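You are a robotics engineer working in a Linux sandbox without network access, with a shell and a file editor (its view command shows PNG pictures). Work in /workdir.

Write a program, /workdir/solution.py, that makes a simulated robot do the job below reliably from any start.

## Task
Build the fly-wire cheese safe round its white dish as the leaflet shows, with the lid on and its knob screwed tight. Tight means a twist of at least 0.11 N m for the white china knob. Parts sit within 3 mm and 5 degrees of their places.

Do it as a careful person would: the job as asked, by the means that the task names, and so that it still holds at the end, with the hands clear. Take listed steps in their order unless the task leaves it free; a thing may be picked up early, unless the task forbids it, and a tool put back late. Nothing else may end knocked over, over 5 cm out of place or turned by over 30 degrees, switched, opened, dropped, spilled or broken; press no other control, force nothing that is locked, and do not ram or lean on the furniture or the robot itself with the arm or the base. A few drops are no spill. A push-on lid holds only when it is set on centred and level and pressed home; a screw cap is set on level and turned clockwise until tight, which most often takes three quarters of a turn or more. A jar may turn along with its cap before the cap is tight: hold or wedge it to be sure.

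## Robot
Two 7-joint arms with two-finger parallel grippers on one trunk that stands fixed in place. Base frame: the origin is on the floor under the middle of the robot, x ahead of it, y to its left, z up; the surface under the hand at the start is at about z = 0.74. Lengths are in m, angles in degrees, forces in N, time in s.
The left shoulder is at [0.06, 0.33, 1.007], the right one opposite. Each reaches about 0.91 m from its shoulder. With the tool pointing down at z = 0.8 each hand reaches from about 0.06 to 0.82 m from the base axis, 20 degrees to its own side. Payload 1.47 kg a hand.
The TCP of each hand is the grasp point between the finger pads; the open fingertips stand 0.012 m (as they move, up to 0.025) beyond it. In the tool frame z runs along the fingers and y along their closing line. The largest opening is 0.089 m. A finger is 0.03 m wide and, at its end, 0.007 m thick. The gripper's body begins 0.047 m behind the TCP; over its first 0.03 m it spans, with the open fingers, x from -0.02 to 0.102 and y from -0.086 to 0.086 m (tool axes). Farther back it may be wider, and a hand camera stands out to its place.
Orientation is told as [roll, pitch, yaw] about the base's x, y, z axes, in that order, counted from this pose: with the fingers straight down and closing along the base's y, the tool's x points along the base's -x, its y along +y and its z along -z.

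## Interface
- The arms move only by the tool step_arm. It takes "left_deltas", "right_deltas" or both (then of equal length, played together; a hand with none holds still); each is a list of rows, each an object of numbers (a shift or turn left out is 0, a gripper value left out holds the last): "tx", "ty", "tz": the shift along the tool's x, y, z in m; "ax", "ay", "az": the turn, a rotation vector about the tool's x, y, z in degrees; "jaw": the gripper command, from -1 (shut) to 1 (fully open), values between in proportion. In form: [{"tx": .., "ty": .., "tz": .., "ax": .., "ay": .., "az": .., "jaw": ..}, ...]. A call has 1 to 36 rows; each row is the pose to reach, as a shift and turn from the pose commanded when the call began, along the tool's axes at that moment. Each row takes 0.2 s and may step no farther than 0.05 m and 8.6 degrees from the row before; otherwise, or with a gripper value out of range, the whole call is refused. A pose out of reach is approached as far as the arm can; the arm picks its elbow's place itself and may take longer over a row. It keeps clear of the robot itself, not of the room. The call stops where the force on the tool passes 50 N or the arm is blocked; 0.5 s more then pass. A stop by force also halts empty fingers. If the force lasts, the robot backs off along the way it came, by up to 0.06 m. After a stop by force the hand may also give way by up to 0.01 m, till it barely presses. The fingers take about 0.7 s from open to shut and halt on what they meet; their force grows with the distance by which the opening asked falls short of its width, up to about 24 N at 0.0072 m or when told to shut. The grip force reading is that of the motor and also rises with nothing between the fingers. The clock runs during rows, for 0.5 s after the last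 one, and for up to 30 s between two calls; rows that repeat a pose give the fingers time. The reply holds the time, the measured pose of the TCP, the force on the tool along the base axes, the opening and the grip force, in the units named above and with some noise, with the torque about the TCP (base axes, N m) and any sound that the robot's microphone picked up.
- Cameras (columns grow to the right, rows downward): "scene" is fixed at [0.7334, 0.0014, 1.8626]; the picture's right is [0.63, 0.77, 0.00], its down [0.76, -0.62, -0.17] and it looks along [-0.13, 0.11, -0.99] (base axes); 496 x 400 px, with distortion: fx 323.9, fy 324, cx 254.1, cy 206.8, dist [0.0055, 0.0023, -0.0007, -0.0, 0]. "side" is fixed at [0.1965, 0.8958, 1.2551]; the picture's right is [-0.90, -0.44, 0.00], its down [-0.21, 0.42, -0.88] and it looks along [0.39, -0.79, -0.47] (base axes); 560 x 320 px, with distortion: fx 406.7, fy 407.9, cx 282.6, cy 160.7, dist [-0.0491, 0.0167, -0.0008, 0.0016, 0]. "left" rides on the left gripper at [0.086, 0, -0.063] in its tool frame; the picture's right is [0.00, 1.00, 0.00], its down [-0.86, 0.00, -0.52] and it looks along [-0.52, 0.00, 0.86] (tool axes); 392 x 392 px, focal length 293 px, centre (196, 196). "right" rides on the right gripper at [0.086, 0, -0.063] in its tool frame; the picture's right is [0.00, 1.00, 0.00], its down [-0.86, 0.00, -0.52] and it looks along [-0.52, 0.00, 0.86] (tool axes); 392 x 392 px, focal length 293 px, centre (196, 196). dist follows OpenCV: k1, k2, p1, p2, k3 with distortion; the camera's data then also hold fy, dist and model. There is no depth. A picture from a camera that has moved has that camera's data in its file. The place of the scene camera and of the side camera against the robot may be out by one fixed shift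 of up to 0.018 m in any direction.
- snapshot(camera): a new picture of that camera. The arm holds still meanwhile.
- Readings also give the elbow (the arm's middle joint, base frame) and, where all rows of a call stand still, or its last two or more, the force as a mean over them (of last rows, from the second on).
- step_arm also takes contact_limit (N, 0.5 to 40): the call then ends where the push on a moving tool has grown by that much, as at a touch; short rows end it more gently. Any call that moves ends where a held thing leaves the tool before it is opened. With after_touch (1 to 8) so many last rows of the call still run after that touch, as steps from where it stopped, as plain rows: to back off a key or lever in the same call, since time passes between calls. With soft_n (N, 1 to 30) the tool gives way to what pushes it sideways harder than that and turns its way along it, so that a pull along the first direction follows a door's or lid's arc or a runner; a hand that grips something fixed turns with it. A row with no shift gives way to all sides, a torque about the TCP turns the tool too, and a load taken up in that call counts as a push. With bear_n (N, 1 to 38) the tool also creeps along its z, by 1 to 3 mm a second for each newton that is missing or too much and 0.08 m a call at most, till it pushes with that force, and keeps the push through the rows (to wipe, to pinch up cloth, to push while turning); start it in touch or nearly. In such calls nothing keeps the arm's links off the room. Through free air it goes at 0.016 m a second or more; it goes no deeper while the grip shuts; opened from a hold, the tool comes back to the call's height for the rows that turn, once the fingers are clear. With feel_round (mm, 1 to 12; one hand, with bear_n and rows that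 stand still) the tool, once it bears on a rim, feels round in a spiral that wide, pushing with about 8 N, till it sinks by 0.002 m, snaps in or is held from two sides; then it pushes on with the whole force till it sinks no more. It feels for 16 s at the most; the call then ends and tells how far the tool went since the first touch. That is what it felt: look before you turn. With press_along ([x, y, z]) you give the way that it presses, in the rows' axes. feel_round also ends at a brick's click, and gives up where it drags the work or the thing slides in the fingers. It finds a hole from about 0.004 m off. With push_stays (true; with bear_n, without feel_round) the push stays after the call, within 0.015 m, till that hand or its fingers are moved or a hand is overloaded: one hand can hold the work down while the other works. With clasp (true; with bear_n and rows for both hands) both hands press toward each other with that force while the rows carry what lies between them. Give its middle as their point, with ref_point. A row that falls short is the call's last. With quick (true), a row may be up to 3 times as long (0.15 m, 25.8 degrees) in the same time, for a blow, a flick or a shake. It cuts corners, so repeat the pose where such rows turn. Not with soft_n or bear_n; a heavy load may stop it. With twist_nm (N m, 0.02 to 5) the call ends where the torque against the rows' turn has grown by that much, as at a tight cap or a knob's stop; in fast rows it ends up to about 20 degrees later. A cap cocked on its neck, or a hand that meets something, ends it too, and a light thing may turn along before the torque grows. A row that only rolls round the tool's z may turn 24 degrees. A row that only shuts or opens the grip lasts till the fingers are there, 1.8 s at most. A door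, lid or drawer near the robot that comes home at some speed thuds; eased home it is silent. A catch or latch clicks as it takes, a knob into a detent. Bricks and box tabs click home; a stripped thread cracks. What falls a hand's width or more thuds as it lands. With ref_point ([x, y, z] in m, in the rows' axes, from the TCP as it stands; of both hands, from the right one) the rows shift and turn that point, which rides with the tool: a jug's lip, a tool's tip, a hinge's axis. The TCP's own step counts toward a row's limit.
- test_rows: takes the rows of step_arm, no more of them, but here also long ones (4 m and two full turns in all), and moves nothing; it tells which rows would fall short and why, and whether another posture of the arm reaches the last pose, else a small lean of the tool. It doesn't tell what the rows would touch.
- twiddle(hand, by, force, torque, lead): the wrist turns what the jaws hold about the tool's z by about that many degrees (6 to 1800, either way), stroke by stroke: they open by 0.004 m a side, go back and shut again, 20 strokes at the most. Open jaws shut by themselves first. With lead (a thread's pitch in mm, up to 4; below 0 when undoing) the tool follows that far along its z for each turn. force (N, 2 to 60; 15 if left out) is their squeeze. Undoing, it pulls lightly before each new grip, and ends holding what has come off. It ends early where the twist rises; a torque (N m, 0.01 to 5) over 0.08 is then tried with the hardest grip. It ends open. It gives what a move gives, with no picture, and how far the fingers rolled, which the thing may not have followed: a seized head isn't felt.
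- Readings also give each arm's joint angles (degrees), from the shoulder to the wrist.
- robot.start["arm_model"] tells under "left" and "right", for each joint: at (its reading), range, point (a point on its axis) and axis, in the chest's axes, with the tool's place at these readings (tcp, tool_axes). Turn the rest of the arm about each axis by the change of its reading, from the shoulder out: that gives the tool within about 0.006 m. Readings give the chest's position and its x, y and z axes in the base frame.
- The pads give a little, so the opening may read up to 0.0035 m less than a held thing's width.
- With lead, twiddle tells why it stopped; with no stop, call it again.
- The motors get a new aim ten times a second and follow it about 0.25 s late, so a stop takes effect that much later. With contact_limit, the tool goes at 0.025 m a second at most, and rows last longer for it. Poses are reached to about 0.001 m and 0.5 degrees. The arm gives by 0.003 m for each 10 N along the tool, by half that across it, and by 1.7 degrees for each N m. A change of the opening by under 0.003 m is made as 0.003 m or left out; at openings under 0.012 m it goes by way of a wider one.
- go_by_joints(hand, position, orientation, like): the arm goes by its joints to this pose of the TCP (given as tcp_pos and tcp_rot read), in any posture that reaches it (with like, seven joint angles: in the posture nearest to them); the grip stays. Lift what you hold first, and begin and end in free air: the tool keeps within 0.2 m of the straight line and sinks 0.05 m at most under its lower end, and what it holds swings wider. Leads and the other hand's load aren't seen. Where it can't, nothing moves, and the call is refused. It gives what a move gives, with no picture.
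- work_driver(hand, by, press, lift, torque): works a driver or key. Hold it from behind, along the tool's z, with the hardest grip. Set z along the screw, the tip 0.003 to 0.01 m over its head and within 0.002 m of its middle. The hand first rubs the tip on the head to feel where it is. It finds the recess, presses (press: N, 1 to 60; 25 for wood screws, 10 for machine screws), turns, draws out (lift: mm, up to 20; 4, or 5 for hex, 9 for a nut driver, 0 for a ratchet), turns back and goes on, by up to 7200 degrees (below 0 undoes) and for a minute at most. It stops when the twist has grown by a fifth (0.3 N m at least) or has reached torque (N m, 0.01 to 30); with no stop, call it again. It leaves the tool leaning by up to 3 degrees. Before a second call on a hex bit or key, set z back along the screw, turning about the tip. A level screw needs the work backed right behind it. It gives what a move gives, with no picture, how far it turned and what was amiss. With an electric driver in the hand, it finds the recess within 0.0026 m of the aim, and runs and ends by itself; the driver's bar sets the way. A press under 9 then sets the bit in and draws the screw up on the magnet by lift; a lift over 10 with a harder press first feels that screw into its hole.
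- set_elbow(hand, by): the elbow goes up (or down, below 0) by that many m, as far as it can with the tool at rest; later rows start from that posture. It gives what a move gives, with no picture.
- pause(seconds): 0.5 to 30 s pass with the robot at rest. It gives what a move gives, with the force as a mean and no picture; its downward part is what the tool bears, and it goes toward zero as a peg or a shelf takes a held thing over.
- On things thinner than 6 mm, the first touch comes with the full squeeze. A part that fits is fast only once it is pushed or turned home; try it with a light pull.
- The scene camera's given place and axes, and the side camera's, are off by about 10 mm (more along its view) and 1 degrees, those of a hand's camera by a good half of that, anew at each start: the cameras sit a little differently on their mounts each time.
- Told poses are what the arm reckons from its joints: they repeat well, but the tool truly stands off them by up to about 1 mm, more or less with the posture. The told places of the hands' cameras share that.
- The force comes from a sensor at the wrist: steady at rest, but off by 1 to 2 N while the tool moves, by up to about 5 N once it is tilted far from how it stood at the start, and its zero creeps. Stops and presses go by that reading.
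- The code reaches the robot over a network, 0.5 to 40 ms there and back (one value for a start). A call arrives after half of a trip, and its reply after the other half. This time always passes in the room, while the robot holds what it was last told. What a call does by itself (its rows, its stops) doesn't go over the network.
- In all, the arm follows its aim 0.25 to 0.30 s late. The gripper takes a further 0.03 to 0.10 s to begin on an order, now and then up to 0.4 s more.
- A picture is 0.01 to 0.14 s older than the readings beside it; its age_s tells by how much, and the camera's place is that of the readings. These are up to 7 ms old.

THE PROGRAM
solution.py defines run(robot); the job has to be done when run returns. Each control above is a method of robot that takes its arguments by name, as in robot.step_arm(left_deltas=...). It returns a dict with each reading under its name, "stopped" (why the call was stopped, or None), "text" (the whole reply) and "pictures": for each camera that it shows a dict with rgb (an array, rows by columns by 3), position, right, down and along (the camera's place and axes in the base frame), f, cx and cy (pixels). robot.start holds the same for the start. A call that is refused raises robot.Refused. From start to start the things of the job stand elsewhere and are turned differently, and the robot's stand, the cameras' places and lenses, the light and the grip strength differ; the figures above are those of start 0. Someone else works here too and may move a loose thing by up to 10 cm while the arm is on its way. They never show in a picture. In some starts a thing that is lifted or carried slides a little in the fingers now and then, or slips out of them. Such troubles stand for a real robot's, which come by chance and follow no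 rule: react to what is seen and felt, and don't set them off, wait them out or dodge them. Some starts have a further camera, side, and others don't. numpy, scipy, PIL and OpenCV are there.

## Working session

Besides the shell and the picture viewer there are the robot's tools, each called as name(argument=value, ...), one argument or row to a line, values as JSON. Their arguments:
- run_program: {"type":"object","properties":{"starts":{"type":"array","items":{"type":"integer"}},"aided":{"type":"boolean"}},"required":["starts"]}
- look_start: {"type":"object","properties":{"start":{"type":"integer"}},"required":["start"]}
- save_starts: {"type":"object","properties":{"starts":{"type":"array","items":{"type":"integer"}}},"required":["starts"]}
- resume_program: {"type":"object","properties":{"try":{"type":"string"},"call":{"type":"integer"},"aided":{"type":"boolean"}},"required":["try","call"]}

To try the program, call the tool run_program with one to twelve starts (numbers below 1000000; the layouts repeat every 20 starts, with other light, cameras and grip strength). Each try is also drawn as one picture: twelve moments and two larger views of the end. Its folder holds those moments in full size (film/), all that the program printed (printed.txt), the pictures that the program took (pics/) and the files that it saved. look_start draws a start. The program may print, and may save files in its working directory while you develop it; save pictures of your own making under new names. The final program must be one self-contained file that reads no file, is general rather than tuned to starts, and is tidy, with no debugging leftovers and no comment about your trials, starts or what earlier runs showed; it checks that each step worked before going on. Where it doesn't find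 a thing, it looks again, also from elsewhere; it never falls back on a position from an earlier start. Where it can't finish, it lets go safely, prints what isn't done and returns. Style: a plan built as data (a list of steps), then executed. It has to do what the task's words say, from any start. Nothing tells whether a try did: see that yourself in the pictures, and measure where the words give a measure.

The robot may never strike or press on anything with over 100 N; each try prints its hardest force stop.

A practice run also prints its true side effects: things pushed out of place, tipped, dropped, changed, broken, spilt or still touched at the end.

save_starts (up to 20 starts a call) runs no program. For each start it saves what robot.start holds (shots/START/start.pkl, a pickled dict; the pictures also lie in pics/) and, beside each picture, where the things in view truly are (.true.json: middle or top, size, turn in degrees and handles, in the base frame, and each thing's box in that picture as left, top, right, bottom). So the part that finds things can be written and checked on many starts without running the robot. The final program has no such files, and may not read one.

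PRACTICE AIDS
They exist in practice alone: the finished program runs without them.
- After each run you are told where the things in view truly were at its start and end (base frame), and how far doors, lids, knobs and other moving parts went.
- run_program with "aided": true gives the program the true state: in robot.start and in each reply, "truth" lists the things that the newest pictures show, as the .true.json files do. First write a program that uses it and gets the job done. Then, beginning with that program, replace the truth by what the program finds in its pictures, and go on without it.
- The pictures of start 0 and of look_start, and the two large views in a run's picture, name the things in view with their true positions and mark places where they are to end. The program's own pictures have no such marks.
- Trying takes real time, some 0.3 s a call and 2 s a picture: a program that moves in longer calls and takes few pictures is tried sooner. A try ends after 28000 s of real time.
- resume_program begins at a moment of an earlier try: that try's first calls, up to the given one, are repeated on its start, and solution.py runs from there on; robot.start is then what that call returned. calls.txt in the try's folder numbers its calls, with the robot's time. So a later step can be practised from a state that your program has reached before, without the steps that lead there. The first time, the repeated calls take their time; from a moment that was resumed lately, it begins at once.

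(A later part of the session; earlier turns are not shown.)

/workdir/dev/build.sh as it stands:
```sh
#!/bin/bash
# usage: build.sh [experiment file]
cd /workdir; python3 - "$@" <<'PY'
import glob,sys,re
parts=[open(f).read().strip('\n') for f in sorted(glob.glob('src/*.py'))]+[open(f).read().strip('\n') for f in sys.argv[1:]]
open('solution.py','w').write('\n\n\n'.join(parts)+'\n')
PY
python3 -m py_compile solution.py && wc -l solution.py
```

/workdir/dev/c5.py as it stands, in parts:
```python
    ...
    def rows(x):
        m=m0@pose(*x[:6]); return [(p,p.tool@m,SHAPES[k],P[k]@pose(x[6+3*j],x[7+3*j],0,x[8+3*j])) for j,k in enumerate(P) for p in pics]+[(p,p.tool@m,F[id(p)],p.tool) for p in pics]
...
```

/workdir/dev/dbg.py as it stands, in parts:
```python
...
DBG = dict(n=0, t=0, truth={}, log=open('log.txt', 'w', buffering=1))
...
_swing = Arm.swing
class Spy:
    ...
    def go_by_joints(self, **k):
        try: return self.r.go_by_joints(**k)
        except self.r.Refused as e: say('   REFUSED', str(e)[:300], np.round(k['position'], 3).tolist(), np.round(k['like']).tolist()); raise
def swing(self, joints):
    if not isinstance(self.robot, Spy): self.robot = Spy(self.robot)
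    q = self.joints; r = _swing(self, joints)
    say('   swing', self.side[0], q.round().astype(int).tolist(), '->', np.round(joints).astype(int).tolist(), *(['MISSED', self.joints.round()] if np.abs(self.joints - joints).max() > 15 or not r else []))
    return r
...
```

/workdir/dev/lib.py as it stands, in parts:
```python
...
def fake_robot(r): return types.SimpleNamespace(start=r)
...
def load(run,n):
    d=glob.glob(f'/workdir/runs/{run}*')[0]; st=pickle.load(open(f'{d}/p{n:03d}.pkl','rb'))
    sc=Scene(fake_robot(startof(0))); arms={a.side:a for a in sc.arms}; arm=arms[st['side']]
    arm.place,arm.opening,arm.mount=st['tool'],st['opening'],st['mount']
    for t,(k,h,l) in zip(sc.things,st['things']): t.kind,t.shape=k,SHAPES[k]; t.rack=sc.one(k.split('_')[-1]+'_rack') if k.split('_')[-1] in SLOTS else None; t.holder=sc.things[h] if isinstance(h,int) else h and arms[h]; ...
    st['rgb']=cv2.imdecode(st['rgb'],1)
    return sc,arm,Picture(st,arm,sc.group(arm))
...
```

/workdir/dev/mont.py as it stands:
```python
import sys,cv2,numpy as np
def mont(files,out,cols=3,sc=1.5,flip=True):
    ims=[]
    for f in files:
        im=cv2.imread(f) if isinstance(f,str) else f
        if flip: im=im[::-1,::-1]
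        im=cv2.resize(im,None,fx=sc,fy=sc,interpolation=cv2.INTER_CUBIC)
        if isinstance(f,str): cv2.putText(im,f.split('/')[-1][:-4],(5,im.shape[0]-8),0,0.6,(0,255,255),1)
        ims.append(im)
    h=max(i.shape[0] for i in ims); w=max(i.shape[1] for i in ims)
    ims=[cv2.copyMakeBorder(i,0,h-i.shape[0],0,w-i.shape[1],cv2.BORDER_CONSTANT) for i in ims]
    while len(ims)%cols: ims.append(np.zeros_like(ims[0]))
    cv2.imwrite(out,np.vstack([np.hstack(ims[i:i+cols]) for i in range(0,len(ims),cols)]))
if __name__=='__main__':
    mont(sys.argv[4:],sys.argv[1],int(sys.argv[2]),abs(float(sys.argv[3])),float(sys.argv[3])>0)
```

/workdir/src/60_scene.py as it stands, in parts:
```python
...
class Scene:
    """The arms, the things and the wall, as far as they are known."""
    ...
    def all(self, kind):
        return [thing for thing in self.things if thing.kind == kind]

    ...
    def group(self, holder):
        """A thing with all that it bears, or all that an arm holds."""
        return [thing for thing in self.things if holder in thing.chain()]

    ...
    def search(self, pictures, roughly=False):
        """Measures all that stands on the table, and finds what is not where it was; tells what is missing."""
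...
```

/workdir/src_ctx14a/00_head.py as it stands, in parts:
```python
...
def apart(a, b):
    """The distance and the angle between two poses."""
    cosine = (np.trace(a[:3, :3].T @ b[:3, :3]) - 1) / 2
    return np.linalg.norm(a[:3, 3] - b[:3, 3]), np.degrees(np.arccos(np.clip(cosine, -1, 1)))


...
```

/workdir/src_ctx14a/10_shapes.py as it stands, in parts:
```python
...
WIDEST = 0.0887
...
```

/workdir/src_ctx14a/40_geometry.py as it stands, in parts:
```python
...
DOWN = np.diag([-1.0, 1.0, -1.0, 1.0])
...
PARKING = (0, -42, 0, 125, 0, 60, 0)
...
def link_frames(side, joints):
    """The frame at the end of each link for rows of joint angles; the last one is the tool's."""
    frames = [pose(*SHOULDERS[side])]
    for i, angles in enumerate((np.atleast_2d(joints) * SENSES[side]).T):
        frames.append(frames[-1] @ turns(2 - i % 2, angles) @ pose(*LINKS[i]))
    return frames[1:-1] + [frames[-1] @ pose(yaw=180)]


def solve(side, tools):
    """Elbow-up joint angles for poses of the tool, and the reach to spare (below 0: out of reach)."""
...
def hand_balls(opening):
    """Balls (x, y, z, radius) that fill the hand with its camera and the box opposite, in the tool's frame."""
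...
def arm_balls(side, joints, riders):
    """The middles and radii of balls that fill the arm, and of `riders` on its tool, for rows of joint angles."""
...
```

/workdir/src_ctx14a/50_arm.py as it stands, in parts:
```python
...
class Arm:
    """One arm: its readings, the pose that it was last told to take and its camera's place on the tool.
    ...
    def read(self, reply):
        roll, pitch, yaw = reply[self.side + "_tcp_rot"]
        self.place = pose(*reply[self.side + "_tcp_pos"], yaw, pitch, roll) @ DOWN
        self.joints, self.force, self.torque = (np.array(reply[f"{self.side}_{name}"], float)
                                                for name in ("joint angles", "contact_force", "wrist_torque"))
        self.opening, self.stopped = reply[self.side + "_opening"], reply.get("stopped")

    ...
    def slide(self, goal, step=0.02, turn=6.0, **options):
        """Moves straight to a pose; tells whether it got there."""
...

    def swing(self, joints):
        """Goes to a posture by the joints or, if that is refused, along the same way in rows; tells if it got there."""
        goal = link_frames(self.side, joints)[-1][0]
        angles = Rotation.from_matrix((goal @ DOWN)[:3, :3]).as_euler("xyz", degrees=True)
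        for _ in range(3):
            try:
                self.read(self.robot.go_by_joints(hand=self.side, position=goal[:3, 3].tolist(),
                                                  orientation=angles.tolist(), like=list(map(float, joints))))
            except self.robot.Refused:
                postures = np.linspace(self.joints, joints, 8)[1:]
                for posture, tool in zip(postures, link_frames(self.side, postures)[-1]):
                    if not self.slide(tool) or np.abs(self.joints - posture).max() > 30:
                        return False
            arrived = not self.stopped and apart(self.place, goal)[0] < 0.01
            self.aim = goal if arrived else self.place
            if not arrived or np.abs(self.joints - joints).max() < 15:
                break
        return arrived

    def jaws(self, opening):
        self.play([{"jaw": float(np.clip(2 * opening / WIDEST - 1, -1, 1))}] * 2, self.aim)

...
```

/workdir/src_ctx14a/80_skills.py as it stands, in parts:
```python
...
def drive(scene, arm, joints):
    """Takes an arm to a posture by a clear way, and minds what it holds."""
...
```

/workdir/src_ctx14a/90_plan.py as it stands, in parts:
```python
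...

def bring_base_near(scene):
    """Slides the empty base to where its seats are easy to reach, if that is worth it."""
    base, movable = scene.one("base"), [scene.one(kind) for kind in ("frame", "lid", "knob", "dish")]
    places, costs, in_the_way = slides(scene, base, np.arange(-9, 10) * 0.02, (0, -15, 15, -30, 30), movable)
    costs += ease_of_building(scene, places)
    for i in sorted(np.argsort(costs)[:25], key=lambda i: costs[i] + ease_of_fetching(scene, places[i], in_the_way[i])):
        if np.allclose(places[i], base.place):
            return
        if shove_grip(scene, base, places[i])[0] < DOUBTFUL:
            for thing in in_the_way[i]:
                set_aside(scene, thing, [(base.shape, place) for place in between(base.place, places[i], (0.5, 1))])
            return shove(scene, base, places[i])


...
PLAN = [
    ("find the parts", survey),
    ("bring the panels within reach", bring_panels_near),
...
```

resume_program(
  try="070_start155",
  call=1,
)

```text
start 155: the program ran to its end; ended at 14 s after 9 calls; force stops 0; side effects: none; picture: runs/071_start155/film.png
truly, at the start (base frame, m): oak safe base middle [0.727, 0.053, 0.751], turned 104.0 degrees; grooved corner post middle [0.568, 0.339, 0.811], turned -92.0 degrees; fly-wire panel middle [0.679, 0.267, 0.798], turned -82.0 degrees; grooved corner post middle [0.566, 0.285, 0.811], turned -2.0 degrees; fly-wire panel middle [0.725, 0.273, 0.798], turned -82.0 degrees; grooved corner post middle [0.564, 0.231, 0.811], turned -92.0 degrees; fly-wire panel middle [0.77, 0.279, 0.798], turned -82.0 degrees; grooved corner post middle [0.563, 0.177, 0.811], turned 178.0 degrees; fly-wire panel middle [0.816, 0.286, 0.798], turned -82.0 degrees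; white cheese dish middle [0.76, 0.461, 0.754], turned 58.0 degrees; square top frame middle [0.547, -0.204, 0.747], turned -3.0 degrees; green safe lid middle [0.738, -0.21, 0.759], turned -6.0 degrees; white china knob middle [0.603, -0.384, 0.754], turned -172.0 degrees; post rack middle [0.565, 0.258, 0.751], turned -92.0 degrees; panel rack middle [0.747, 0.276, 0.75], turned -82.0 degrees
truly, at the end (base frame, m): oak safe base middle [0.727, 0.053, 0.751], turned 104.0 degrees; grooved corner post middle [0.568, 0.339, 0.811], turned -92.0 degrees; fly-wire panel middle [0.679, 0.267, 0.798], turned -82.0 degrees; grooved corner post middle [0.566, 0.285, 0.811], turned -2.0 degrees; fly-wire panel middle [0.725, 0.273, 0.798], turned -82.0 degrees; grooved corner post middle [0.564, 0.231, 0.811], turned -92.0 degrees; fly-wire panel middle [0.77, 0.279, 0.798], turned -82.0 degrees; grooved corner post middle [0.563, 0.177, 0.811], turned 178.0 degrees; fly-wire panel middle [0.816, 0.286, 0.798], turned -82.0 degrees; white cheese dish middle [0.76, 0.461, 0.754], turned 58.0 degrees; square top frame middle [0.547, -0.204, 0.747], turned -3.0 degrees; green safe lid middle [0.738, -0.21, 0.759], turned -6.0 degrees; white china knob middle [0.603, -0.384, 0.754], turned -172.0 degrees; post rack middle [0.565, 0.258, 0.751], turned -92.0 degrees; panel rack middle [0.747, 0.276, 0.75], turned -82.0 degrees
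right [ 0.443 -0.33   1.227] [  0. -42.   0. 125.   0.  60.   0.] -> [0.4538, -0.1695, 1.0319] [54.6, -17.1, -30.0, 122.6, -6.5, 67.0, -124.4] stopped (right hand): the arm was blocked; the commanded pose is now the measured one | time: 3.5 left_tcp_pos: [0.4613, 0.2691, 1.0315] left_tcp_rot: [0.0, 0.0, 0.0] left_contact_force: [-0.1, 0.0, 0.0] left_wrist_torque: [0.0, -0.02, 0.0] left_opening: 0.0888 left_finger_force: 0.1 left_joint angles: [64.5, -22.3, -47.6, 120.5, -16.8, 75.6, -15
the right arm did not get through
right [ 0.443 -0.33   1.227] [  0. -42.   0. 125.   0.  60.   0.] -> [0.4548, -0.1717, 1.0687] [47.3, -16.9, -23.2, 117.7, -4.3, 71.9, -120.7] stopped (right hand): the arm was blocked (forearm on something outside); the commanded pose is now the measured one | time: 8.3 left_tcp_pos: [0.461, 0.2689, 1.0317] left_tcp_rot: [0.0, -0.1, 0.0] left_contact_force: [0.1, 0.0, -0.1] left_wrist_torque: [0.01, 0.01, 0.01] left_opening: 0.0888 left_finger_force: 0.1 left_joint angles: [64.5, -22.3, -47.6, 120.5, -16.9, 75.6, -1
the right arm did not get through
right [ 0.443 -0.33   1.227] [  0. -42.   0. 125.   0.  60.   0.] -> [0.4594, -0.1872, 1.1157] [44.0, -19.2, -21.5, 113.1, -4.1, 75.5, -107.8] stopped (right hand): the arm was blocked; the commanded pose is now the measured one | time: 12.5 left_tcp_pos: [0.4611, 0.269, 1.0316] left_tcp_rot: [0.0, -0.1, 0.0] left_contact_force: [0.2, 0.0, 0.0] left_wrist_torque: [0.01, 0.03, 0.01] left_opening: 0.0888 left_finger_force: 0.0 left_joint angles: [64.5, -22.3, -47.6, 120.5, -16.8, 75.6, -1
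the right arm did not get through
```

```bash
cd /workdir && ls runs/*/log.txt | wc -l; grep -H "blocked" runs/0[3-6]*/log.txt | cut -c1-190 | tail -70
```

```text
126
runs/047_start115/log.txt:400    stop r stopped (right hand): the arm was blocked (forearm on something outsid [ 422.4 -257.8 1188.1] F [-0.4 -0.5 -0.3]
runs/047_start115/log.txt:506    stop r stopped (right hand): the arm was blocked (forearm on something outsid [ 421.8 -258.6 1187.4] F [-0.5 -0.5 -0.2]
```

View /workdir/runs/071_start155/film.png

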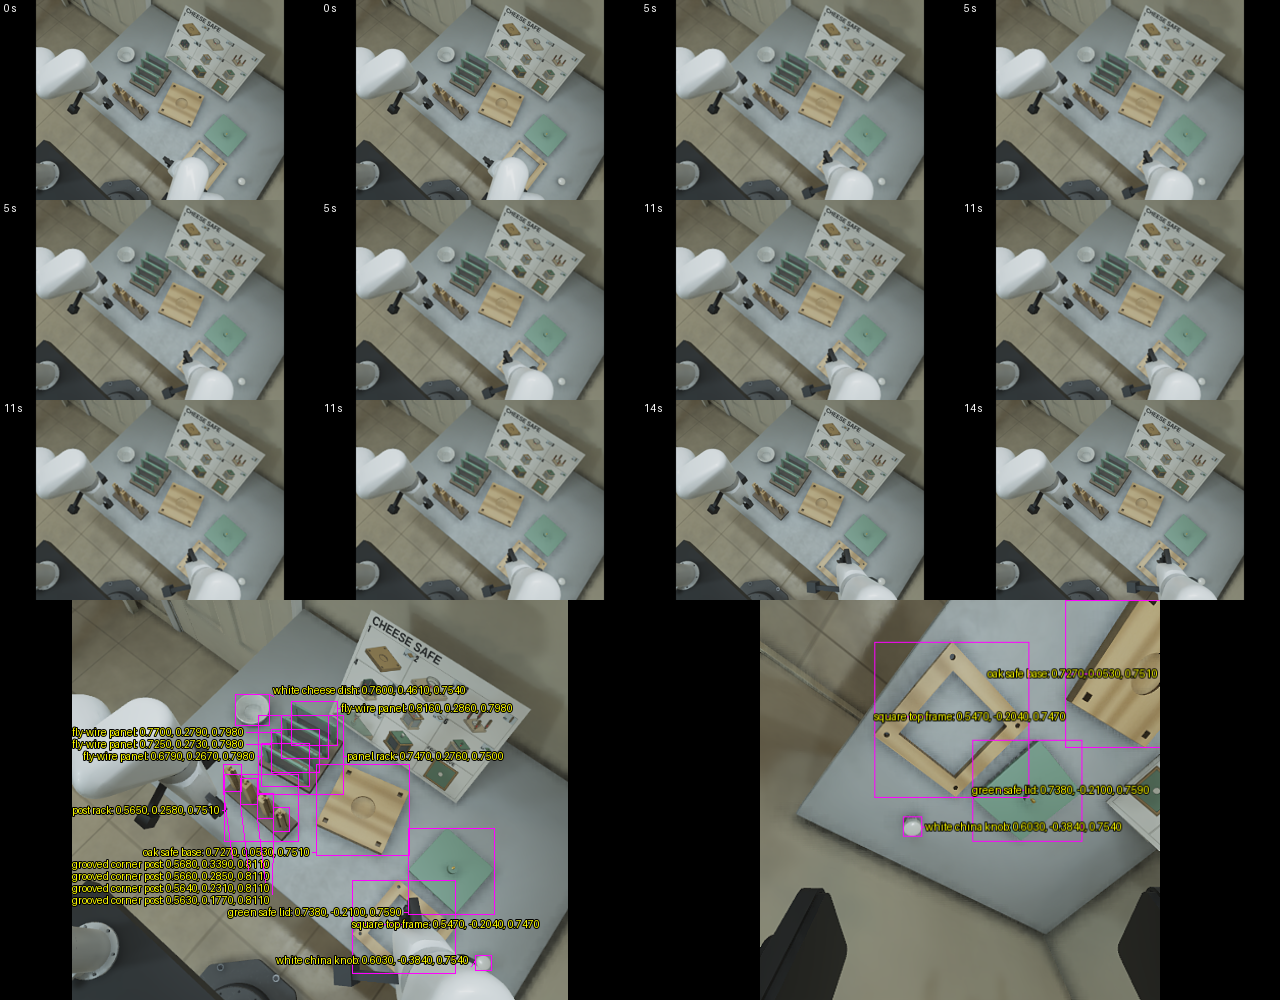

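```bash
cd /workdir && dev/build.sh dev/dbg.py
```

```text
1954 solution.py
```

run_program(
  starts=[153,160],
)

```text
start 153: the program ran to its end; ended at 776 s after 522 calls; force stops 0; side effects: none; picture: runs/072_start153/film.png
truly, at the start (base frame, m): oak safe base middle [0.686, -0.046, 0.751], turned -92.0 degrees; grooved corner post middle [0.525, 0.228, 0.811], turned -101.0 degrees; fly-wire panel middle [0.709, 0.173, 0.798], turned -70.0 degrees; grooved corner post middle [0.515, 0.175, 0.811], turned -11.0 degrees; fly-wire panel middle [0.752, 0.189, 0.798], turned -70.0 degrees; grooved corner post middle [0.504, 0.122, 0.811], turned -101.0 degrees; fly-wire panel middle [0.796, 0.205, 0.798], turned -70.0 degrees; grooved corner post middle [0.493, 0.069, 0.811], turned 169.0 degrees; fly-wire panel middle [0.839, 0.221, 0.798], turned -70.0 degrees; white cheese dish middle [0.62, 0.388, 0.754], turned 1.0 degrees; square top frame middle [0.535, -0.315, 0.747], turned 6.0 degrees; green safe lid middle [0.748, -0.27, 0.759], turned -7.0 degrees; white china knob middle [0.739, -0.487, 0.754], turned -64.0 degrees; post rack middle [0.509, 0.148, 0.751], turned -101.0 degrees; panel rack middle [0.774, 0.197, 0.75], turned -70.0 degrees
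truly, at the end (base frame, m): oak safe base middle [0.568, -0.067, 0.751], turned -92.0 degrees; grooved corner post middle [0.638, -0.141, 0.811], turned 88.0 degrees; fly-wire panel middle [0.64, -0.068, 0.814], turned -92.0 degrees; grooved corner post middle [0.642, 0.003, 0.811], turned 178.0 degrees; fly-wire panel middle [0.681, 0.162, 0.798], turned -55.0 degrees; grooved corner post middle [0.494, -0.136, 0.811], turned -2.0 degrees; fly-wire panel middle [0.758, 0.215, 0.798], turned -56.0 degrees; grooved corner post middle [0.498, 0.007, 0.811], turned -92.0 degrees; fly-wire panel middle [0.796, 0.24, 0.798], turned -56.0 degrees; white cheese dish middle [0.569, -0.067, 0.77], turned -61.0 degrees; square top frame middle [0.535, -0.315, 0.747], turned 6.0 degrees; green safe lid middle [0.748, -0.27, 0.759], turned -7.0 degrees; white china knob middle [0.739, -0.487, 0.754], turned -64.0 degrees; living room light switch middle [0.6, -0.587, 1.15], slid to -0.0 (shut 0.0, open 0.003)
truly, parts that move: living room light switch slides from 0 (shut) to 3 (open) mm: -0 at the start, -0 to -0 on the way, -0 at the end
slide panel 2 into the grooves: the left arm did not get through
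slide panel 2 into the grooves: the left arm did not get through
slide panel 2 into the grooves: the left arm did not get through
slide panel 2 into the grooves: the left arm did not get through
slide panel 2 into the grooves: the left arm did not get through
Not done: slide panel 2 into the grooves; slide panel 3 into the grooves; slide panel 4 into the grooves; set the top frame on the pegs; put the lid on; set the knob on its stud; screw the knob tight; take the hands clear

start 160: the program ran to its end; ended at 742 s after 456 calls; force stops 0; side effects: none; picture: runs/072_start160/film.png
truly, at the start (base frame, m): oak safe base middle [0.566, 0.011, 0.751], turned 146.0 degrees; grooved corner post middle [0.468, 0.384, 0.811], turned -73.0 degrees; fly-wire panel middle [0.651, 0.235, 0.798], turned -68.0 degrees; grooved corner post middle [0.484, 0.333, 0.811], turned 17.0 degrees; fly-wire panel middle [0.694, 0.252, 0.798], turned -68.0 degrees; grooved corner post middle [0.499, 0.281, 0.811], turned -73.0 degrees; fly-wire panel middle [0.737, 0.269, 0.798], turned -68.0 degrees; grooved corner post middle [0.515, 0.229, 0.811], turned -163.0 degrees; fly-wire panel middle [0.779, 0.286, 0.798], turned -68.0 degrees; white cheese dish middle [0.663, 0.478, 0.754], turned 108.0 degrees; square top frame middle [0.519, -0.289, 0.747], turned -92.0 degrees; green safe lid middle [0.82, -0.231, 0.759], turned -172.0 degrees; white china knob middle [0.723, -0.352, 0.754], turned -78.0 degrees; post rack middle [0.491, 0.307, 0.751], turned -73.0 degrees; panel rack middle [0.715, 0.261, 0.75], turned -68.0 degrees
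truly, at the end (base frame, m): oak safe base middle [0.566, 0.011, 0.751], turned 146.0 degrees; grooved corner post middle [0.666, 0.03, 0.811], turned 146.0 degrees; fly-wire panel middle [0.626, -0.029, 0.814], turned 55.0 degrees; grooved corner post middle [0.585, -0.089, 0.811], turned 56.0 degrees; fly-wire panel middle [0.607, 0.071, 0.814], turned 145.0 degrees; grooved corner post middle [0.547, 0.111, 0.811], turned -124.0 degrees; fly-wire panel middle [0.525, -0.048, 0.814], turned 146.0 degrees; grooved corner post middle [0.466, -0.008, 0.811], turned -34.0 degrees; fly-wire panel middle [0.507, 0.052, 0.814], turned -125.0 degrees; white cheese dish middle [0.566, 0.011, 0.77], turned 73.0 degrees; square top frame middle [0.566, 0.011, 0.874], turned 55.0 degrees; green safe lid middle [0.566, 0.011, 0.892], turned -36.0 degrees; white china knob middle [0.566, 0.011, 0.916], turned 66.0 degrees; living room light switch middle [0.55, -0.487, 1.15], slid to -0.0 (shut 0.0, open 0.003)
truly, parts that move: living room light switch slides from 0 (shut) to 3 (open) mm: -0 at the start, -0 to -0 on the way, -0 at the end
put the lid on: the right arm did not get through
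The cheese safe is built and its knob is tight.
```

```bash
cd /workdir && for r in 072_start153 072_start160; do grep -B2 -A2 -E "REFUSED|MISSED|blocked" runs/$r/log.txt | cut -c1-330 | head -24; echo; done; echo; grep -c REFUSED runs/06[5-9]*/log.txt; grep -h REFUSED runs/06[5-9]*/log.txt | cut -c1-260 | head
```

```text
337   measure_in_hand panel True p47 [  -0.9   -0.   103.2   -0.  -171.9   -0.1]
341    swing l [11, 38, -2, 78, 8, 58, 130] -> [9, 35, 0, 65, 6, 74, 132]
341    REFUSED it found no way there; nothing moved [0.539, -0.128, 1.07] [46.0, 40.0, -0.0, 45.0, -6.0, 89.0, -136.0]
352    swing l [11, 36, -2, 64, 7, 75, 132] -> [46, 40, 0, 45, -6, 89, -136] MISSED [ 20.  42.  32.  50. -24.  88. -51.]
353   insert RAISED Trouble('the left arm did not get through')
353    REFUSED it found no way there; nothing moved [0.672, 0.176, 1.02] [12.0, 27.0, -0.0, 74.0, 6.0, 73.0, 135.0]
366    swing l [26, 48, 30, 32, -26, 98, -53] -> [12, 27, 0, 74, 6, 73, 135]
367    swing l [12, 27, 0, 74, 5, 73, 135] -> [12, 31, 0, 89, 7, 54, 133]
--
431   measure_in_hand panel True p57 [   5.5    0.1  104.5    0.1 -165.     0. ]
434    swing l [11, 28, 0, 97, 15, 45, 126] -> [10, 21, 0, 84, 12, 65, 131]
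434    REFUSED it found no way there; nothing moved [0.524, -0.138, 1.019] [49.0, 29.0, -0.0, 72.0, -12.0, 69.0, -130.0]
445    swing l [11, 21, -1, 84, 12, 65, 130] -> [49, 29, 0, 72, -12, 69, -130] MISSED [ 16.  30.  30.  75. -21.  70. -46.]
447   insert RAISED Trouble('the left arm did not get through')
447    REFUSED it found no way there; nothing moved [0.669, 0.181, 1.045] [10.0, 21.0, -0.0, 80.0, 11.0, 69.0, 131.0]
460    swing l [18, 30, 30, 69, -21, 75, -47] -> [10, 21, 0, 80, 11, 69, 131]
462    swing l [12, 21, -2, 80, 12, 68, 131] -> [11, 27, 0, 97, 15, 46, 126]
--
525   measure_in_hand panel True p67 [   4.6   -0.   102.8    0.2 -165.4    0.1]
528    swing l [11, 28, 0, 97, 15, 45, 126] -> [10, 21, 0, 80, 12, 69, 131]
528    REFUSED it found no way there; nothing moved [0.523, -0.167, 1.018] [51.0, 35.0, -0.0, 63.0, -11.0, 73.0, -129.0]
542    swing l [11, 21, -2, 80, 12, 69, 131] -> [51, 35, 0, 63, -11, 73, -129] MISSED [ 23.  38.  37.  64. -32.  77. -81.]
543   insert RAISED Trouble('the left arm did not get through')
543    REFUSED it found no way there; nothing moved [0.669, 0.181, 1.045] [10.0, 22.0, -0.0, 79.0, 11.0, 69.0, 132.0]

466   measure_in_hand lid True p60 [   8.2   -0.1   43.9   41.6 -155.5   -7.1]
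471    swing r [5, 58, -1, 59, 16, 47, 138] -> [4, 52, 0, 46, 12, 67, 143]
471    REFUSED it found no way there; nothing moved [0.581, 0.041, 1.02] [40.0, 21.0, 0.0, 86.0, -16.0, 60.0, -130.0]
482    swing r [5, 52, -2, 46, 14, 66, 142] -> [40, 21, 0, 86, -16, 60, -130] MISSED [  8.  33.  30.  74. -26.  65. -43.]
484   insert RAISED Trouble('the right arm did not get through')
488    swing r [10, 33, 31, 68, -26, 70, -44] -> [1, 18, 0, 93, 16, 82, 49]


runs/065_start143/log.txt:0
runs/065_start144/log.txt:0
runs/065_start152/log.txt:1
runs/065_start4208/log.txt:1
runs/065_start5311/log.txt:3
runs/066_start130/log.txt:0
runs/068_start144/log.txt:1
runs/069_start142/log.txt:0
350    REFUSED it found no way there; nothing moved [0.502, -0.184, 1.045] [51.0, 44.0, -0.0, 42.0, -6.0, 88.0, -134.0]
334    REFUSED it found no way there; nothing moved [0.49, -0.192, 1.07] [55.0, 37.0, -0.0, 51.0, -12.0, 82.0, -128.0]
274    REFUSED it found no way there; nothing moved [0.67, 0.041, 1.018] [19.0, 36.0, -0.0, 62.0, 21.0, 75.0, 105.0]
437    REFUSED it found no way there; nothing moved [0.558, 0.009, 1.045] [30.0, 20.0, -0.0, 79.0, 7.0, 77.0, 119.0]
526    REFUSED it found no way there; nothing moved [0.626, -0.039, 0.995] [33.0, 25.0, 0.0, 83.0, -20.0, 64.0, -109.0]
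1197    REFUSED it found no way there; nothing moved [0.266, 0.042, 0.873] [75.0, 10.0, -0.0, 127.0, -32.0, 80.0, -31.0]
```

```bash
cd /workdir && python3 - <<'E'
import glob,re,numpy as np
ok=[];bad=[]
for f in sorted(glob.glob('runs/0[67]*/log.txt')):
    ref=False
    for l in open(f):
        if 'REFUSED' in l: ref=True
        m=re.search(r'swing (\w) (\[.*?\]) -> (\[.*?\])(.*)',l)
        if m:
            a,b=eval(m.group(2)),eval(m.group(3))
            (bad if ref else ok).append((f[5:17],m.group(1),a,b,m.group(4))); ref=False
print(len(ok),len(bad))
for x in bad: print(*x)
print()
ok.sort(key=lambda x:-abs(x[2][6]-x[3][6]))
for x in ok[:22]: print(*x)
print([x for x in ok if x[4]][:10])
E
```

```text
909 16
065_start152 l [15, 29, -1, 70, 8, 76, 122] [51, 44, 0, 42, -6, 88, -134] 
065_start420 l [16, 24, -3, 80, 13, 66, 132] [55, 37, 0, 51, -12, 82, -128] 
065_start531 l [12, 16, 3, 93, -23, 65, -104] [19, 36, 0, 62, 21, 75, 105]  MISSED [ 27.  37. -14.  62.  30.  77. 101.]
065_start531 l [14, 46, 2, 43, -9, 88, -112] [30, 20, 0, 79, 7, 77, 119] 
065_start531 r [1, 47, -1, 43, 20, 85, 104] [33, 25, 0, 83, -20, 64, -109] 
068_start144 l [82, -1, 2, 148, -68, 50, 137] [75, 10, 0, 127, -32, 80, -31] 
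072_start153 l [11, 36, -2, 64, 7, 75, 132] [46, 40, 0, 45, -6, 89, -136]  MISSED [ 20.  42.  32.  50. -24.  88. -51.]
072_start153 l [26, 48, 30, 32, -26, 98, -53] [12, 27, 0, 74, 6, 73, 135] 
072_start153 l [11, 21, -1, 84, 12, 65, 130] [49, 29, 0, 72, -12, 69, -130]  MISSED [ 16.  30.  30.  75. -21.  70. -46.]
072_start153 l [18, 30, 30, 69, -21, 75, -47] [10, 21, 0, 80, 11, 69, 131] 
072_start153 l [11, 21, -2, 80, 12, 69, 131] [51, 35, 0, 63, -11, 73, -129]  MISSED [ 23.  38.  37.  64. -32.  77. -81.]
072_start153 l [25, 39, 37, 56, -32, 83, -83] [10, 22, 0, 79, 11, 69, 132] 
072_start153 l [11, 21, -2, 84, 12, 65, 130] [47, 24, 0, 75, -11, 70, -132]  MISSED [ 14.  26.  30.  77. -19.  71. -50.]
072_start153 l [11, 21, -1, 84, 12, 65, 130] [45, 28, 0, 70, -10, 72, -134]  MISSED [ 15.  29.  30.  73. -20.  72. -50.]
072_start153 l [16, 30, 30, 66, -19, 78, -51] [10, 22, 0, 83, 11, 65, 131] 
072_start160 r [5, 52, -2, 46, 14, 66, 142] [40, 21, 0, 86, -16, 60, -130]  MISSED [  8.  33.  30.  74. -26.  65. -43.]

072_start153 l [37, 39, 0, 66, -2, 73, -142] [9, 35, 0, 75, 6, 65, 131] 
065_start420 l [42, 37, 3, 66, -4, 74, -134] [14, 26, 0, 96, 14, 47, 127] 
065_start420 l [37, 40, -1, 60, 3, 78, 125] [44, 37, 0, 66, -2, 75, -135] 
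065_start420 l [52, 34, 4, 81, -17, 57, -120] [12, 29, 0, 44, 6, 102, 136]  MISSED [ 14.  29.  -6.  43.   9. 102. 134.]
065_start152 l [50, 39, 3, 71, -9, 64, -130] [15, 27, 0, 45, 0, 109, 124] 
072_start153 l [27, 41, 1, 70, 15, 64, 110] [37, 39, 0, 66, -3, 73, -142] 
065_start143 l [27, -8, -2, 109, 0, 80, 118] [50, 29, 0, 89, 0, 62, -127] 
065_start143 l [46, 30, 2, 45, -17, 91, -131] [18, -7, 0, 134, 0, 54, 111] 
065_start143 l [8, 18, 2, 89, 0, 73, -111] [35, 43, 0, 43, 0, 94, 128] 
065_start143 l [36, 38, -1, 71, 1, 71, 128] [11, 35, 0, 42, 0, 103, -110] 
068_start144 r [30, 20, -5, 58, -29, 114, 106] [22, 26, 0, 107, 0, 47, -127] 
069_start142 r [30, 20, -4, 58, -29, 114, 106] [52, 30, 0, 85, -13, 56, -126] 
065_start420 l [51, 37, 5, 74, -4, 69, -127] [38, 2, 0, 89, 0, 89, 100] 
066_start130 l [60, -33, -33, 121, -17, 88, -148] [5, -17, 0, 123, 61, 78, 78] 
065_start531 l [30, 20, -2, 100, 1, 60, 117] [18, 14, 0, 78, -21, 80, -108] 
069_start142 r [29, 20, -3, 58, -29, 114, 106] [48, 30, 0, 80, 0, 70, -116] 
065_start531 l [17, 38, 0, 42, 20, 93, 109] [15, 30, 0, 90, -17, 56, -104] 
065_start420 l [21, 7, -2, 120, 0, 53, 81] [54, 37, 0, 65, 0, 78, -129] 
072_start160 l [10, 25, -2, 76, 1, 80, 119] [33, 37, 0, 57, 0, 86, -91] 
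072_start160 l [32, 45, 1, 60, -1, 75, -91] [6, 35, 0, 42, 0, 103, 118] 
072_start160 l [35, 12, 5, 77, -1, 91, -84] [8, 27, 0, 91, 0, 62, 120] 
072_start160 l [12, 4, 0, 124, 0, 52, 119] [40, 15, 0, 109, 0, 56, -84] 
[('065_start420', 'l', [52, 34, 4, 81, -17, 57, -120], [12, 29, 0, 44, 6, 102, 136], ' MISSED [ 14.  29.  -6.  43.   9. 102. 134.]'), ('065_start420', 'l', [13, 8, 0, 78, 30, 87, -77], [27, 20, 0, 57, -30, 114, 107], ' MISSED [ 30.  20.  -5.  58. -29. 114. 106.]'), ('065_start531', 'l', [13, 8, 0, 78, 30, 87, -77], [27, 20, 0, 57, -30, 114, 107], ' MISSED [ 30.  20.  -5.  58. -29. 114. 106.]'), ('065_start144', 'l', [13, 8, 0, 78, 30, 87, -76], [27, 20, 0, 57, -30, 114, 107], ' MISSED [ 30.  20.  -5.  58. -29. 113. 106.]'), ('065_start152', 'r', [12, 8, 1, 78, 30, 87, -76], [27, 20, 0, 57, -30, 114, 107], ' MISSED [ 30.  20.  -5.  57. -29. 114. 106.]'), ('065_start531', 'l', [13, 8, 0, 78, 30, 87, -76], [27, 20, 0, 57, -30, 114, 107], ' MISSED [ 30.  20.  -5.  58. -29. 114. 106.]'), ('065_start420', 'l', [35, 5, -4, 120, 0, 55, -86], [32, 5, 0, 120, 0, 55, 94], ' MISSED [ 39.   5.  -8. 120.   1.  55.  94.]'), ('065_start420', 'r', [-1, 26, -1, 86, 0, 68, 118], [25, 6, 0, 110, 0, 64, -62], ' MISSED [ 18.   6.   7. 110.  -1.  64. -61.]'), ('065_start531', 'l', [3, 4, 1, 120, 0, 55, 98], [5, 4, 0, 121, 0, 55, -82], ' MISSED [ -2.   4.   7. 121.  -1.  55. -82.]'), ('065_start420', 'l', [40, 6, -2, 118, 0, 56, 100], [38, 6, 0, 118, 0, 56, -79], ' MISSED [ 30.   6.   9. 119.  -1.  55. -79.]')]
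```

```bash
cd /workdir/dev && ls ../shots | tr '\n' ' '; grep -n "^34[01]\.\| 34[01]\.[0-9] s" ../runs/072_start153/calls.txt; cat > w1.py <<'E'
from lib import *
import os
def wall_of(n):
    for f in glob.glob(f'/workdir/shots/{n}/pics/*.true.json'):
        for t in (lambda j: j if isinstance(j,list) else j.get('things',[]))(json.load(open(f))):
            if 'switch' in t['name']: return t['centre'][1] if 'centre' in t else t
for d in sorted(glob.glob('/workdir/shots/*'),key=lambda d:int(os.path.basename(d))):
    n=int(os.path.basename(d)); st=pickle.load(open(d+'/start.pkl','rb'))
    q=np.array(st['right_joint angles']); a=Arm(fake_robot(st),'right')
    def ext(way):
        J=np.concatenate([np.linspace(p,r,30) for p,r in zip(way,way[1:])]); m,r=arm_balls('right',J,hand_balls(WIDEST)); return (m[...,1]-r).min()
    p=solve('right',a.place)[0][0]; p[6]=q[6]
    print(n,wall_of(n),q.round().astype(int).tolist(),np.round(st['right_elbow'],3),'%.3f %.3f %.3f'%(ext([q,q]),ext([q,PARKING]),ext([q,p,PARKING])),p.round().astype(int).tolist())
E
python3 w1.py
```

```text
0 1 10 11 12 13 14 15 16 17 18 19 2 3 4 5 6 7 8 9 237:237 340.6 s go_by_joints
0 -0.487 [28, -5, 1, 120, 0, 65, -151] [ 0.083 -0.316  1.303] -0.436 -0.466 -0.468 [29, -5, 0, 120, 0, 65, -151]
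1 None [45, -14, -7, 117, -2, 78, -141] [ 0.049 -0.351  1.304] -0.471 -0.490 -0.480 [37, -14, 0, 117, 0, 78, -141]
2 None [83, -21, -52, 124, -18, 70, -141] [ 0.092 -0.411  1.292] -0.531 -0.550 -0.531 [24, -12, 0, 125, 0, 67, -141]
3 None [30, -6, 0, 115, 0, 71, -150] [ 0.08  -0.319  1.304] -0.439 -0.469 -0.468 [29, -6, 0, 115, 0, 71, -150]
4 None [-80, 30, 100, 107, -30, 80, -153] [ 0.134 -0.457  1.266] -0.577 -0.577 -0.577 [4, -1, 0, 108, 0, 73, -153]
5 None [30, -4, 0, 114, 0, 69, -149] [ 0.089 -0.313  1.303] -0.433 -0.468 -0.468 [31, -4, 0, 114, 0, 69, -149]
6 None [59, -26, -22, 120, -9, 84, -139] [ 0.035 -0.41   1.292] -0.530 -0.533 -0.530 [32, -23, 0, 120, 0, 83, -139]
7 None [82, -25, -50, 122, -20, 75, -140] [ 0.088 -0.427  1.287] -0.547 -0.558 -0.547 [23, -15, 0, 123, 0, 71, -140]
8 None [54, -10, -25, 118, -4, 71, -149] [ 0.075 -0.347  1.304] -0.467 -0.498 -0.469 [27, -9, 0, 118, 0, 71, -149]
9 None [85, -24, -51, 118, -19, 79, -139] [ 0.093 -0.425  1.287] -0.544 -0.559 -0.544 [24, -14, 0, 119, 0, 75, -139]
10 None [86, -22, -50, 113, -17, 82, -140] [ 0.095 -0.412  1.291] -0.532 -0.552 -0.532 [25, -13, 0, 114, 0, 79, -140]
11 None [26, 3, 10, 105, 0, 72, -144] [ 0.117 -0.292  1.297] -0.412 -0.460 -0.468 [36, 3, 0, 105, 0, 72, -144]
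12 None [78, -36, -45, 123, -25, 85, -139] [ 0.066 -0.477  1.265] -0.598 -0.598 -0.598 [17, -23, 0, 124, 0, 78, -139]
13 None [-55, 21, 74, 104, -21, 71, -154] [ 0.168 -0.396  1.276] -0.516 -0.516 -0.516 [10, 7, 0, 105, 0, 68, -154]
14 None [29, 0, 5, 108, 0, 72, -146] [ 0.105 -0.3    1.3  ] -0.420 -0.463 -0.468 [34, 0, 0, 108, 0, 72, -146]
15 None [30, 1, 5, 108, 0, 71, -146] [ 0.108 -0.298  1.299] -0.418 -0.464 -0.468 [34, 1, 0, 108, 0, 71, -146]
16 None [44, -17, -7, 118, -2, 79, -142] [ 0.039 -0.359  1.302] -0.479 -0.492 -0.481 [36, -17, 0, 118, 0, 79, -142]
17 -0.637 [-60, 38, 84, 95, -38, 82, -152] [ 0.198 -0.463  1.235] -0.583 -0.583 -0.583 [3, 11, 0, 97, 0, 71, -152]
18 -0.537 [-30, 18, 53, 99, -16, 70, -153] [ 0.188 -0.355  1.275] -0.475 -0.475 -0.475 [16, 12, 0, 100, 0, 68, -153]
19 -0.487 [18, 4, 14, 100, -1, 76, -148] [ 0.124 -0.296  1.296] -0.416 -0.455 -0.465 [31, 4, 0, 99, 0, 76, -148]
```

```bash
cd /workdir && grep -B4 -A3 "blocked" runs/047_start115/log.txt | cut -c1-200; grep -n "PARKING\|self.wall" runs/047_start115/solution.py | head -12; sed -n 232,242p runs/072_start153/calls.txt
```

```text
370    p47 panel_rack 0.32/1521 [-23.6  -1.2  -0. ]
370    p50 panel_rack 0.39/257 [ 0.8 -1.3  0.3]
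370    p50 panel_rack 0.48/246 [-5.1 -1.   1.5]
370    p50 panel_rack 0.49/246 [-5.2 -1.   1.5]
400    stop r stopped (right hand): the arm was blocked (forearm on something outsid [ 422.4 -257.8 1188.1] F [-0.4 -0.5 -0.3]
400   survey RAISED Trouble('the right arm was stopped on its way')
431    p56 base 0.88/1460 [0.1 0.1 0.1]
431    p56 base 0.88/1460 [0.1 0.1 0.1]
--
474    p63 panel_rack 0.31/1448 [-3.2 -0.8 -1.5]
474    p66 panel_rack 0.30/120 [ 2.5 -3.9  1.6]
474    p66 panel_rack 0.41/105 [-2.3  7.9  1.9]
474    p66 panel_rack 0.51/171 [ 17.1 -16.1   2.9]
506    stop r stopped (right hand): the arm was blocked (forearm on something outsid [ 421.8 -258.6 1187.4] F [-0.5 -0.5 -0.2]
506   survey RAISED Trouble('the right arm was stopped on its way')
542:PARKING = (0, -42, 0, 125, 0, 60, 0)
663:        self.parking = np.array(PARKING, float)
833:        self.table, self.wall, self.homes, self.calibrated = None, -1.0, {}, False
854:        room.block(1.5, 0.2, 0, 2, y=self.wall - 0.2).block(1.5, 0.2, 1.08, 1.22, y=self.wall - 0.185)
925:            self.wall = self.table[0][1] - 0.012
1100:        choices = product(([], [PARKING]), *(above(shifted(tool, aside)) for tool in tools))
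1267:        postures = np.array([(heading, *PARKING[1:]) for heading in range(-30, 1, 5)], float)
232 332.9 s step_arm
233 334.3 s step_arm
234 336.1 s step_arm
235 337.1 s pause
236 337.1 s snapshot
237 340.6 s go_by_joints
238 342.9 s step_arm
239 345.0 s step_arm
240 347.2 s step_arm
241 349.3 s step_arm
242 351.5 s step_arm
```

```bash
cd /workdir/dev && cat > w2.py <<'E'
from lib import *
for q in ([54.6,-17.1,-30.0,122.6,-6.5,67.0,-124.4],[47.3,-16.9,-23.2,117.7,-4.3,71.9,-120.7],[44.0,-19.2,-21.5,113.1,-4.1,75.5,-107.8],PARKING):
    m,r=arm_balls('right',np.array([q],float),hand_balls(WIDEST)); i=(m[0,:,1]-r).argmin(); print(q,i,m[0,i],(m[0,:,1]-r).min())
for a in ([30,20,-5,58,-29,114,106],[13,8,0,78,30,87,-77],[5,-17,0,123,61,78,78]):
  for h in (0,):
    J=np.linspace(a,(h,)+PARKING[1:],40); T=link_frames('right',J)[-1][:,:3,3]; k=np.linalg.norm(T-[.422,-.258,1.188],axis=1).argmin()
    m,r=arm_balls('right',J,hand_balls(WIDEST)); e=(m[...,1]-r).min(1); print(a,J[k].round(),T[k],e[k].round(3),e.min().round(3))
E
python3 w2.py; grep -c . ../runs/047_start115/calls.txt; grep -E " (39[0-9]|40[01])\.[0-9] s" ../runs/047_start115/calls.txt
```

```text
[54.6, -17.1, -30.0, 122.6, -6.5, 67.0, -124.4] 2 [ 0.0567 -0.38    1.3004] -0.5000099773960884
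[47.3, -16.9, -23.2, 117.7, -4.3, 71.9, -120.7] 2 [ 0.0487 -0.3727  1.3014] -0.49269106777214416
[44.0, -19.2, -21.5, 113.1, -4.1, 75.5, -107.8] 2 [ 0.0372 -0.3787  1.2998] -0.49873237744257665
(0, -42, 0, 125, 0, 60, 0) 2 [-0.097  -0.33    1.2599] -0.45
[30, 20, -5, 58, -29, 114, 106] [  2. -37.  -0. 120.  -2.  64.   8.] [ 0.4532 -0.3245  1.2281] -0.456 -0.462
[13, 8, 0, 78, 30, 87, -77] [  3. -32.   0. 115.   6.  66. -16.] [ 0.4726 -0.29    1.2269] -0.455 -0.456
[5, -17, 0, 123, 61, 78, 78] [  1. -35.   0. 124.  17.  65.  22.] [ 0.4501 -0.2636  1.176 ] -0.453 -0.455
329
261 394.1 s go_by_joints
262 395.1 s pause
263 395.1 s snapshot
264 396.1 s step_arm
265 399.1 s go_by_joints
266 400.5 s go_by_joints
267 401.4 s step_arm
```

```bash
cd /workdir/dev && cat > w3.py <<'E'
from lib import *
import re
SC=pickle.load(open('scenes.pkl','rb'))
sw={0:-.487,1:-.537,9:-.637,10:-.587,11:-.537,13:-.587,14:-.487,15:-.487,17:-.637,18:-.537,19:-.487}
for i in range(20): print(i,sw.get(i),np.round(SC[i]['table'],3).tolist())
sc,arm,pic=load('047',55); 
for n in range(46,64):
    st=pickle.load(open(f'../runs/047_start115/p{n:03d}.pkl','rb')); q=solve(st['side'],st['tool'])[0]; m,r=arm_balls(st['side'],q,hand_balls(WIDEST)); print(n,st['side'],q[0].round().astype(int).tolist(),(m[...,1]-r).min().round(3))
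E
python3 w3.py; sed -n '/^def survey_pictures/,/^def survey(/p' ../runs/047_start115/solution.py; sed -n '/^class Overview/,/def /p' ../src/30_search.py; grep -n "GRID =" -B2 -A3 ../src/30_search.py
```

```text
0 -0.487 [[0.39, -0.48], [0.982, 0.58]]
1 -0.537 [[0.386, -0.524], [0.974, 0.536]]
2 None [[0.29, -0.576], [0.914, 0.488]]
3 None [[0.39, -0.58], [0.99, 0.484]]
4 None [[0.186, -0.636], [0.878, 0.388]]
5 None [[0.39, -0.58], [0.978, 0.484]]
6 None [[0.338, -0.58], [0.966, 0.48]]
7 None [[0.39, -0.576], [0.986, 0.484]]
8 None [[0.39, -0.632], [0.994, 0.44]]
9 -0.637 [[0.39, -0.632], [0.99, 0.436]]
10 -0.587 [[0.39, -0.576], [0.986, 0.488]]
11 -0.537 [[0.438, -0.528], [0.982, 0.54]]
12 None [[0.39, -0.632], [0.986, 0.436]]
13 -0.587 [[0.438, -0.58], [0.994, 0.488]]
14 -0.487 [[0.386, -0.48], [0.982, 0.584]]
15 -0.487 [[0.438, -0.48], [0.978, 0.588]]
16 None [[0.438, -0.58], [0.986, 0.488]]
17 -0.637 [[0.386, -0.628], [0.998, 0.44]]
18 -0.537 [[0.438, -0.528], [0.986, 0.536]]
19 -0.487 [[0.338, -0.48], [0.986, 0.584]]
46 left [13, 40, 0, 70, -6, 76, -47] 0.102
47 left [8, -28, 0, 122, -6, 50, 10] 0.196
48 left [13, 8, 0, 78, 30, 87, -77] 0.029
49 left [27, 20, 0, 57, -31, 114, 107] 0.035
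50 right [8, -28, 0, 122, -6, 50, 11] -0.463
51 right [13, 8, 0, 78, 30, 87, -77] -0.43
52 right [27, 20, 0, 58, -30, 114, 107] -0.392
53 left [18, -46, 0, 133, -13, 59, 22] 0.166
54 left [21, -10, 0, 99, 29, 81, -71] -0.002
55 left [35, 3, 0, 79, -28, 114, 117] 0.017
56 left [8, -28, 0, 122, -6, 50, 11] 0.195
57 left [13, 8, 0, 78, 30, 87, -76] 0.029
58 left [27, 20, 0, 58, -31, 114, 107] 0.035
59 right [8, -28, 0, 122, -6, 50, 10] -0.463
60 right [13, 7, 0, 78, 31, 87, -77] -0.43
61 right [27, 20, 0, 58, -30, 114, 107] -0.392
62 left [5, 25, 0, 95, 8, 55, 120] 0.196
63 left [8, -28, 0, 122, -6, 50, 11] 0.196
def survey_pictures(scene, arm, shift=(0.0, 0.0)):
    out, pictures = np.sign(SHOULDERS[arm.side][1]), []
    if not held(scene, arm):
        arm.jaws(WIDEST)
    for x, y, heading, slant in ((0.6, 0.28, 0, -5), (0.55, 0.05, -90, 0), (0.55, 0.27, 90, 0)):
        view = view_pose(MOUNT, (x + shift[0], (y + shift[1]) * out, TABLE), 0.55, heading * out, slant)
        if scene.gaps(arm, solve(arm.side, view)[0])[0] > 0.01:
            travel(scene, arm, view)
            pictures.append(scene.look(arm))
    return pictures


def survey(scene):
class Overview:
    """Maps of the table's colours from pictures taken high above it, without the things that are known."""

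    def __init__(self, pictures, known=()):
2-
3-CELL = 0.004
4:GRID = np.array([[(x, y, TABLE) for y in np.arange(-0.76, 0.76, CELL)] for x in np.arange(0.15, 1.15, CELL)])
5-# Warmth, greenness and brightness against the table's, and how much each of them varies.
6-COLOURS = {"oak": ((0.42, 0.04, 0.0), (0.12, 0.06, 0.35)), "green": ((-0.06, 0.16, -0.1), (0.12, 0.06, 0.4)),
7-           "brown": ((0.23, 0.0, -0.4), (0.11, 0.05, 0.18)), "white": ((0.05, 0.0, 0.25), (0.06, 0.04, 0.12)),
```

```bash
cd /workdir && python3 - <<'E'
p='src/50_arm.py'; s=open(p).read()
a=s.index('    def swing(self, joints):'); b=s.index('    def jaws(')
s=s[:a]+'''    def swing(self, joints, halvings=3):
        """Goes to a posture by the joints; a refused way is halved, and at last done in rows. Tells if it got there."""
        goal = link_frames(self.side, joints)[-1][0]
        angles = Rotation.from_matrix((goal @ DOWN)[:3, :3]).as_euler("xyz", degrees=True)
        for _ in range(3):
            try:
                self.read(self.robot.go_by_joints(hand=self.side, position=goal[:3, 3].tolist(),
                                                  orientation=angles.tolist(), like=list(map(float, joints))))
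            except self.robot.Refused:
                if halvings:
                    return all(self.swing(stage, halvings - 1) for stage in ((self.joints + joints) / 2, joints))
                return self.slide(goal) and np.abs(self.joints - joints).max() < 30
            arrived = not self.stopped and apart(self.place, goal)[0] < 0.01
            self.aim = goal if arrived else self.place
            if not arrived or np.abs(self.joints - joints).max() < 15:
                break
        return arrived

'''+s[b:]
open(p,'w').write(s)
p='src/90_plan.py'; s=open(p).read()
s=s.replace('''def bring_base_near(scene):''','''def draw_elbows_in(scene):
    """Raises each elbow over the line to its hand, so that it keeps off the walls while these are not yet known."""
    for arm in scene.arms:
        drive(scene, arm, np.r_[solve(arm.side, arm.place)[0][0, :6], arm.joints[6]])


def bring_base_near(scene):''')
s=s.replace('''    ("find the parts", survey),''','''    ("draw the elbows in", draw_elbows_in),
    ("find the parts", survey),''')
open(p,'w').write(s)
p='dev/dbg.py'; s=open(p).read()
s=s.replace("def swing(self, joints):","def swing(self, joints, *a):").replace("r = _swing(self, joints)","r = _swing(self, joints, *a)")
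open(p,'w').write(s)
E
grep -n " 47[01]\.[0-9] s" runs/072_start160/calls.txt
cat > dev/expQ.py <<'E'
def run(robot):
    scene = Scene(robot)
    arm, q = (scene.arms[0], [46, 40, 0, 45, -6, 89, -136]) if scene.arms[0].opening < 0.01 else (scene.arms[1], [40, 21, 0, 86, -16, 60, -130])
    DBG['log'] = __import__('sys').stdout
    q0 = arm.joints; print(arm.swing(np.array(q, float)), arm.opening); print(arm.swing(q0), arm.opening)
E
dev/build.sh dev/dbg.py dev/expQ.py
```

```text
305:305 470.7 s go_by_joints
1967 solution.py
```

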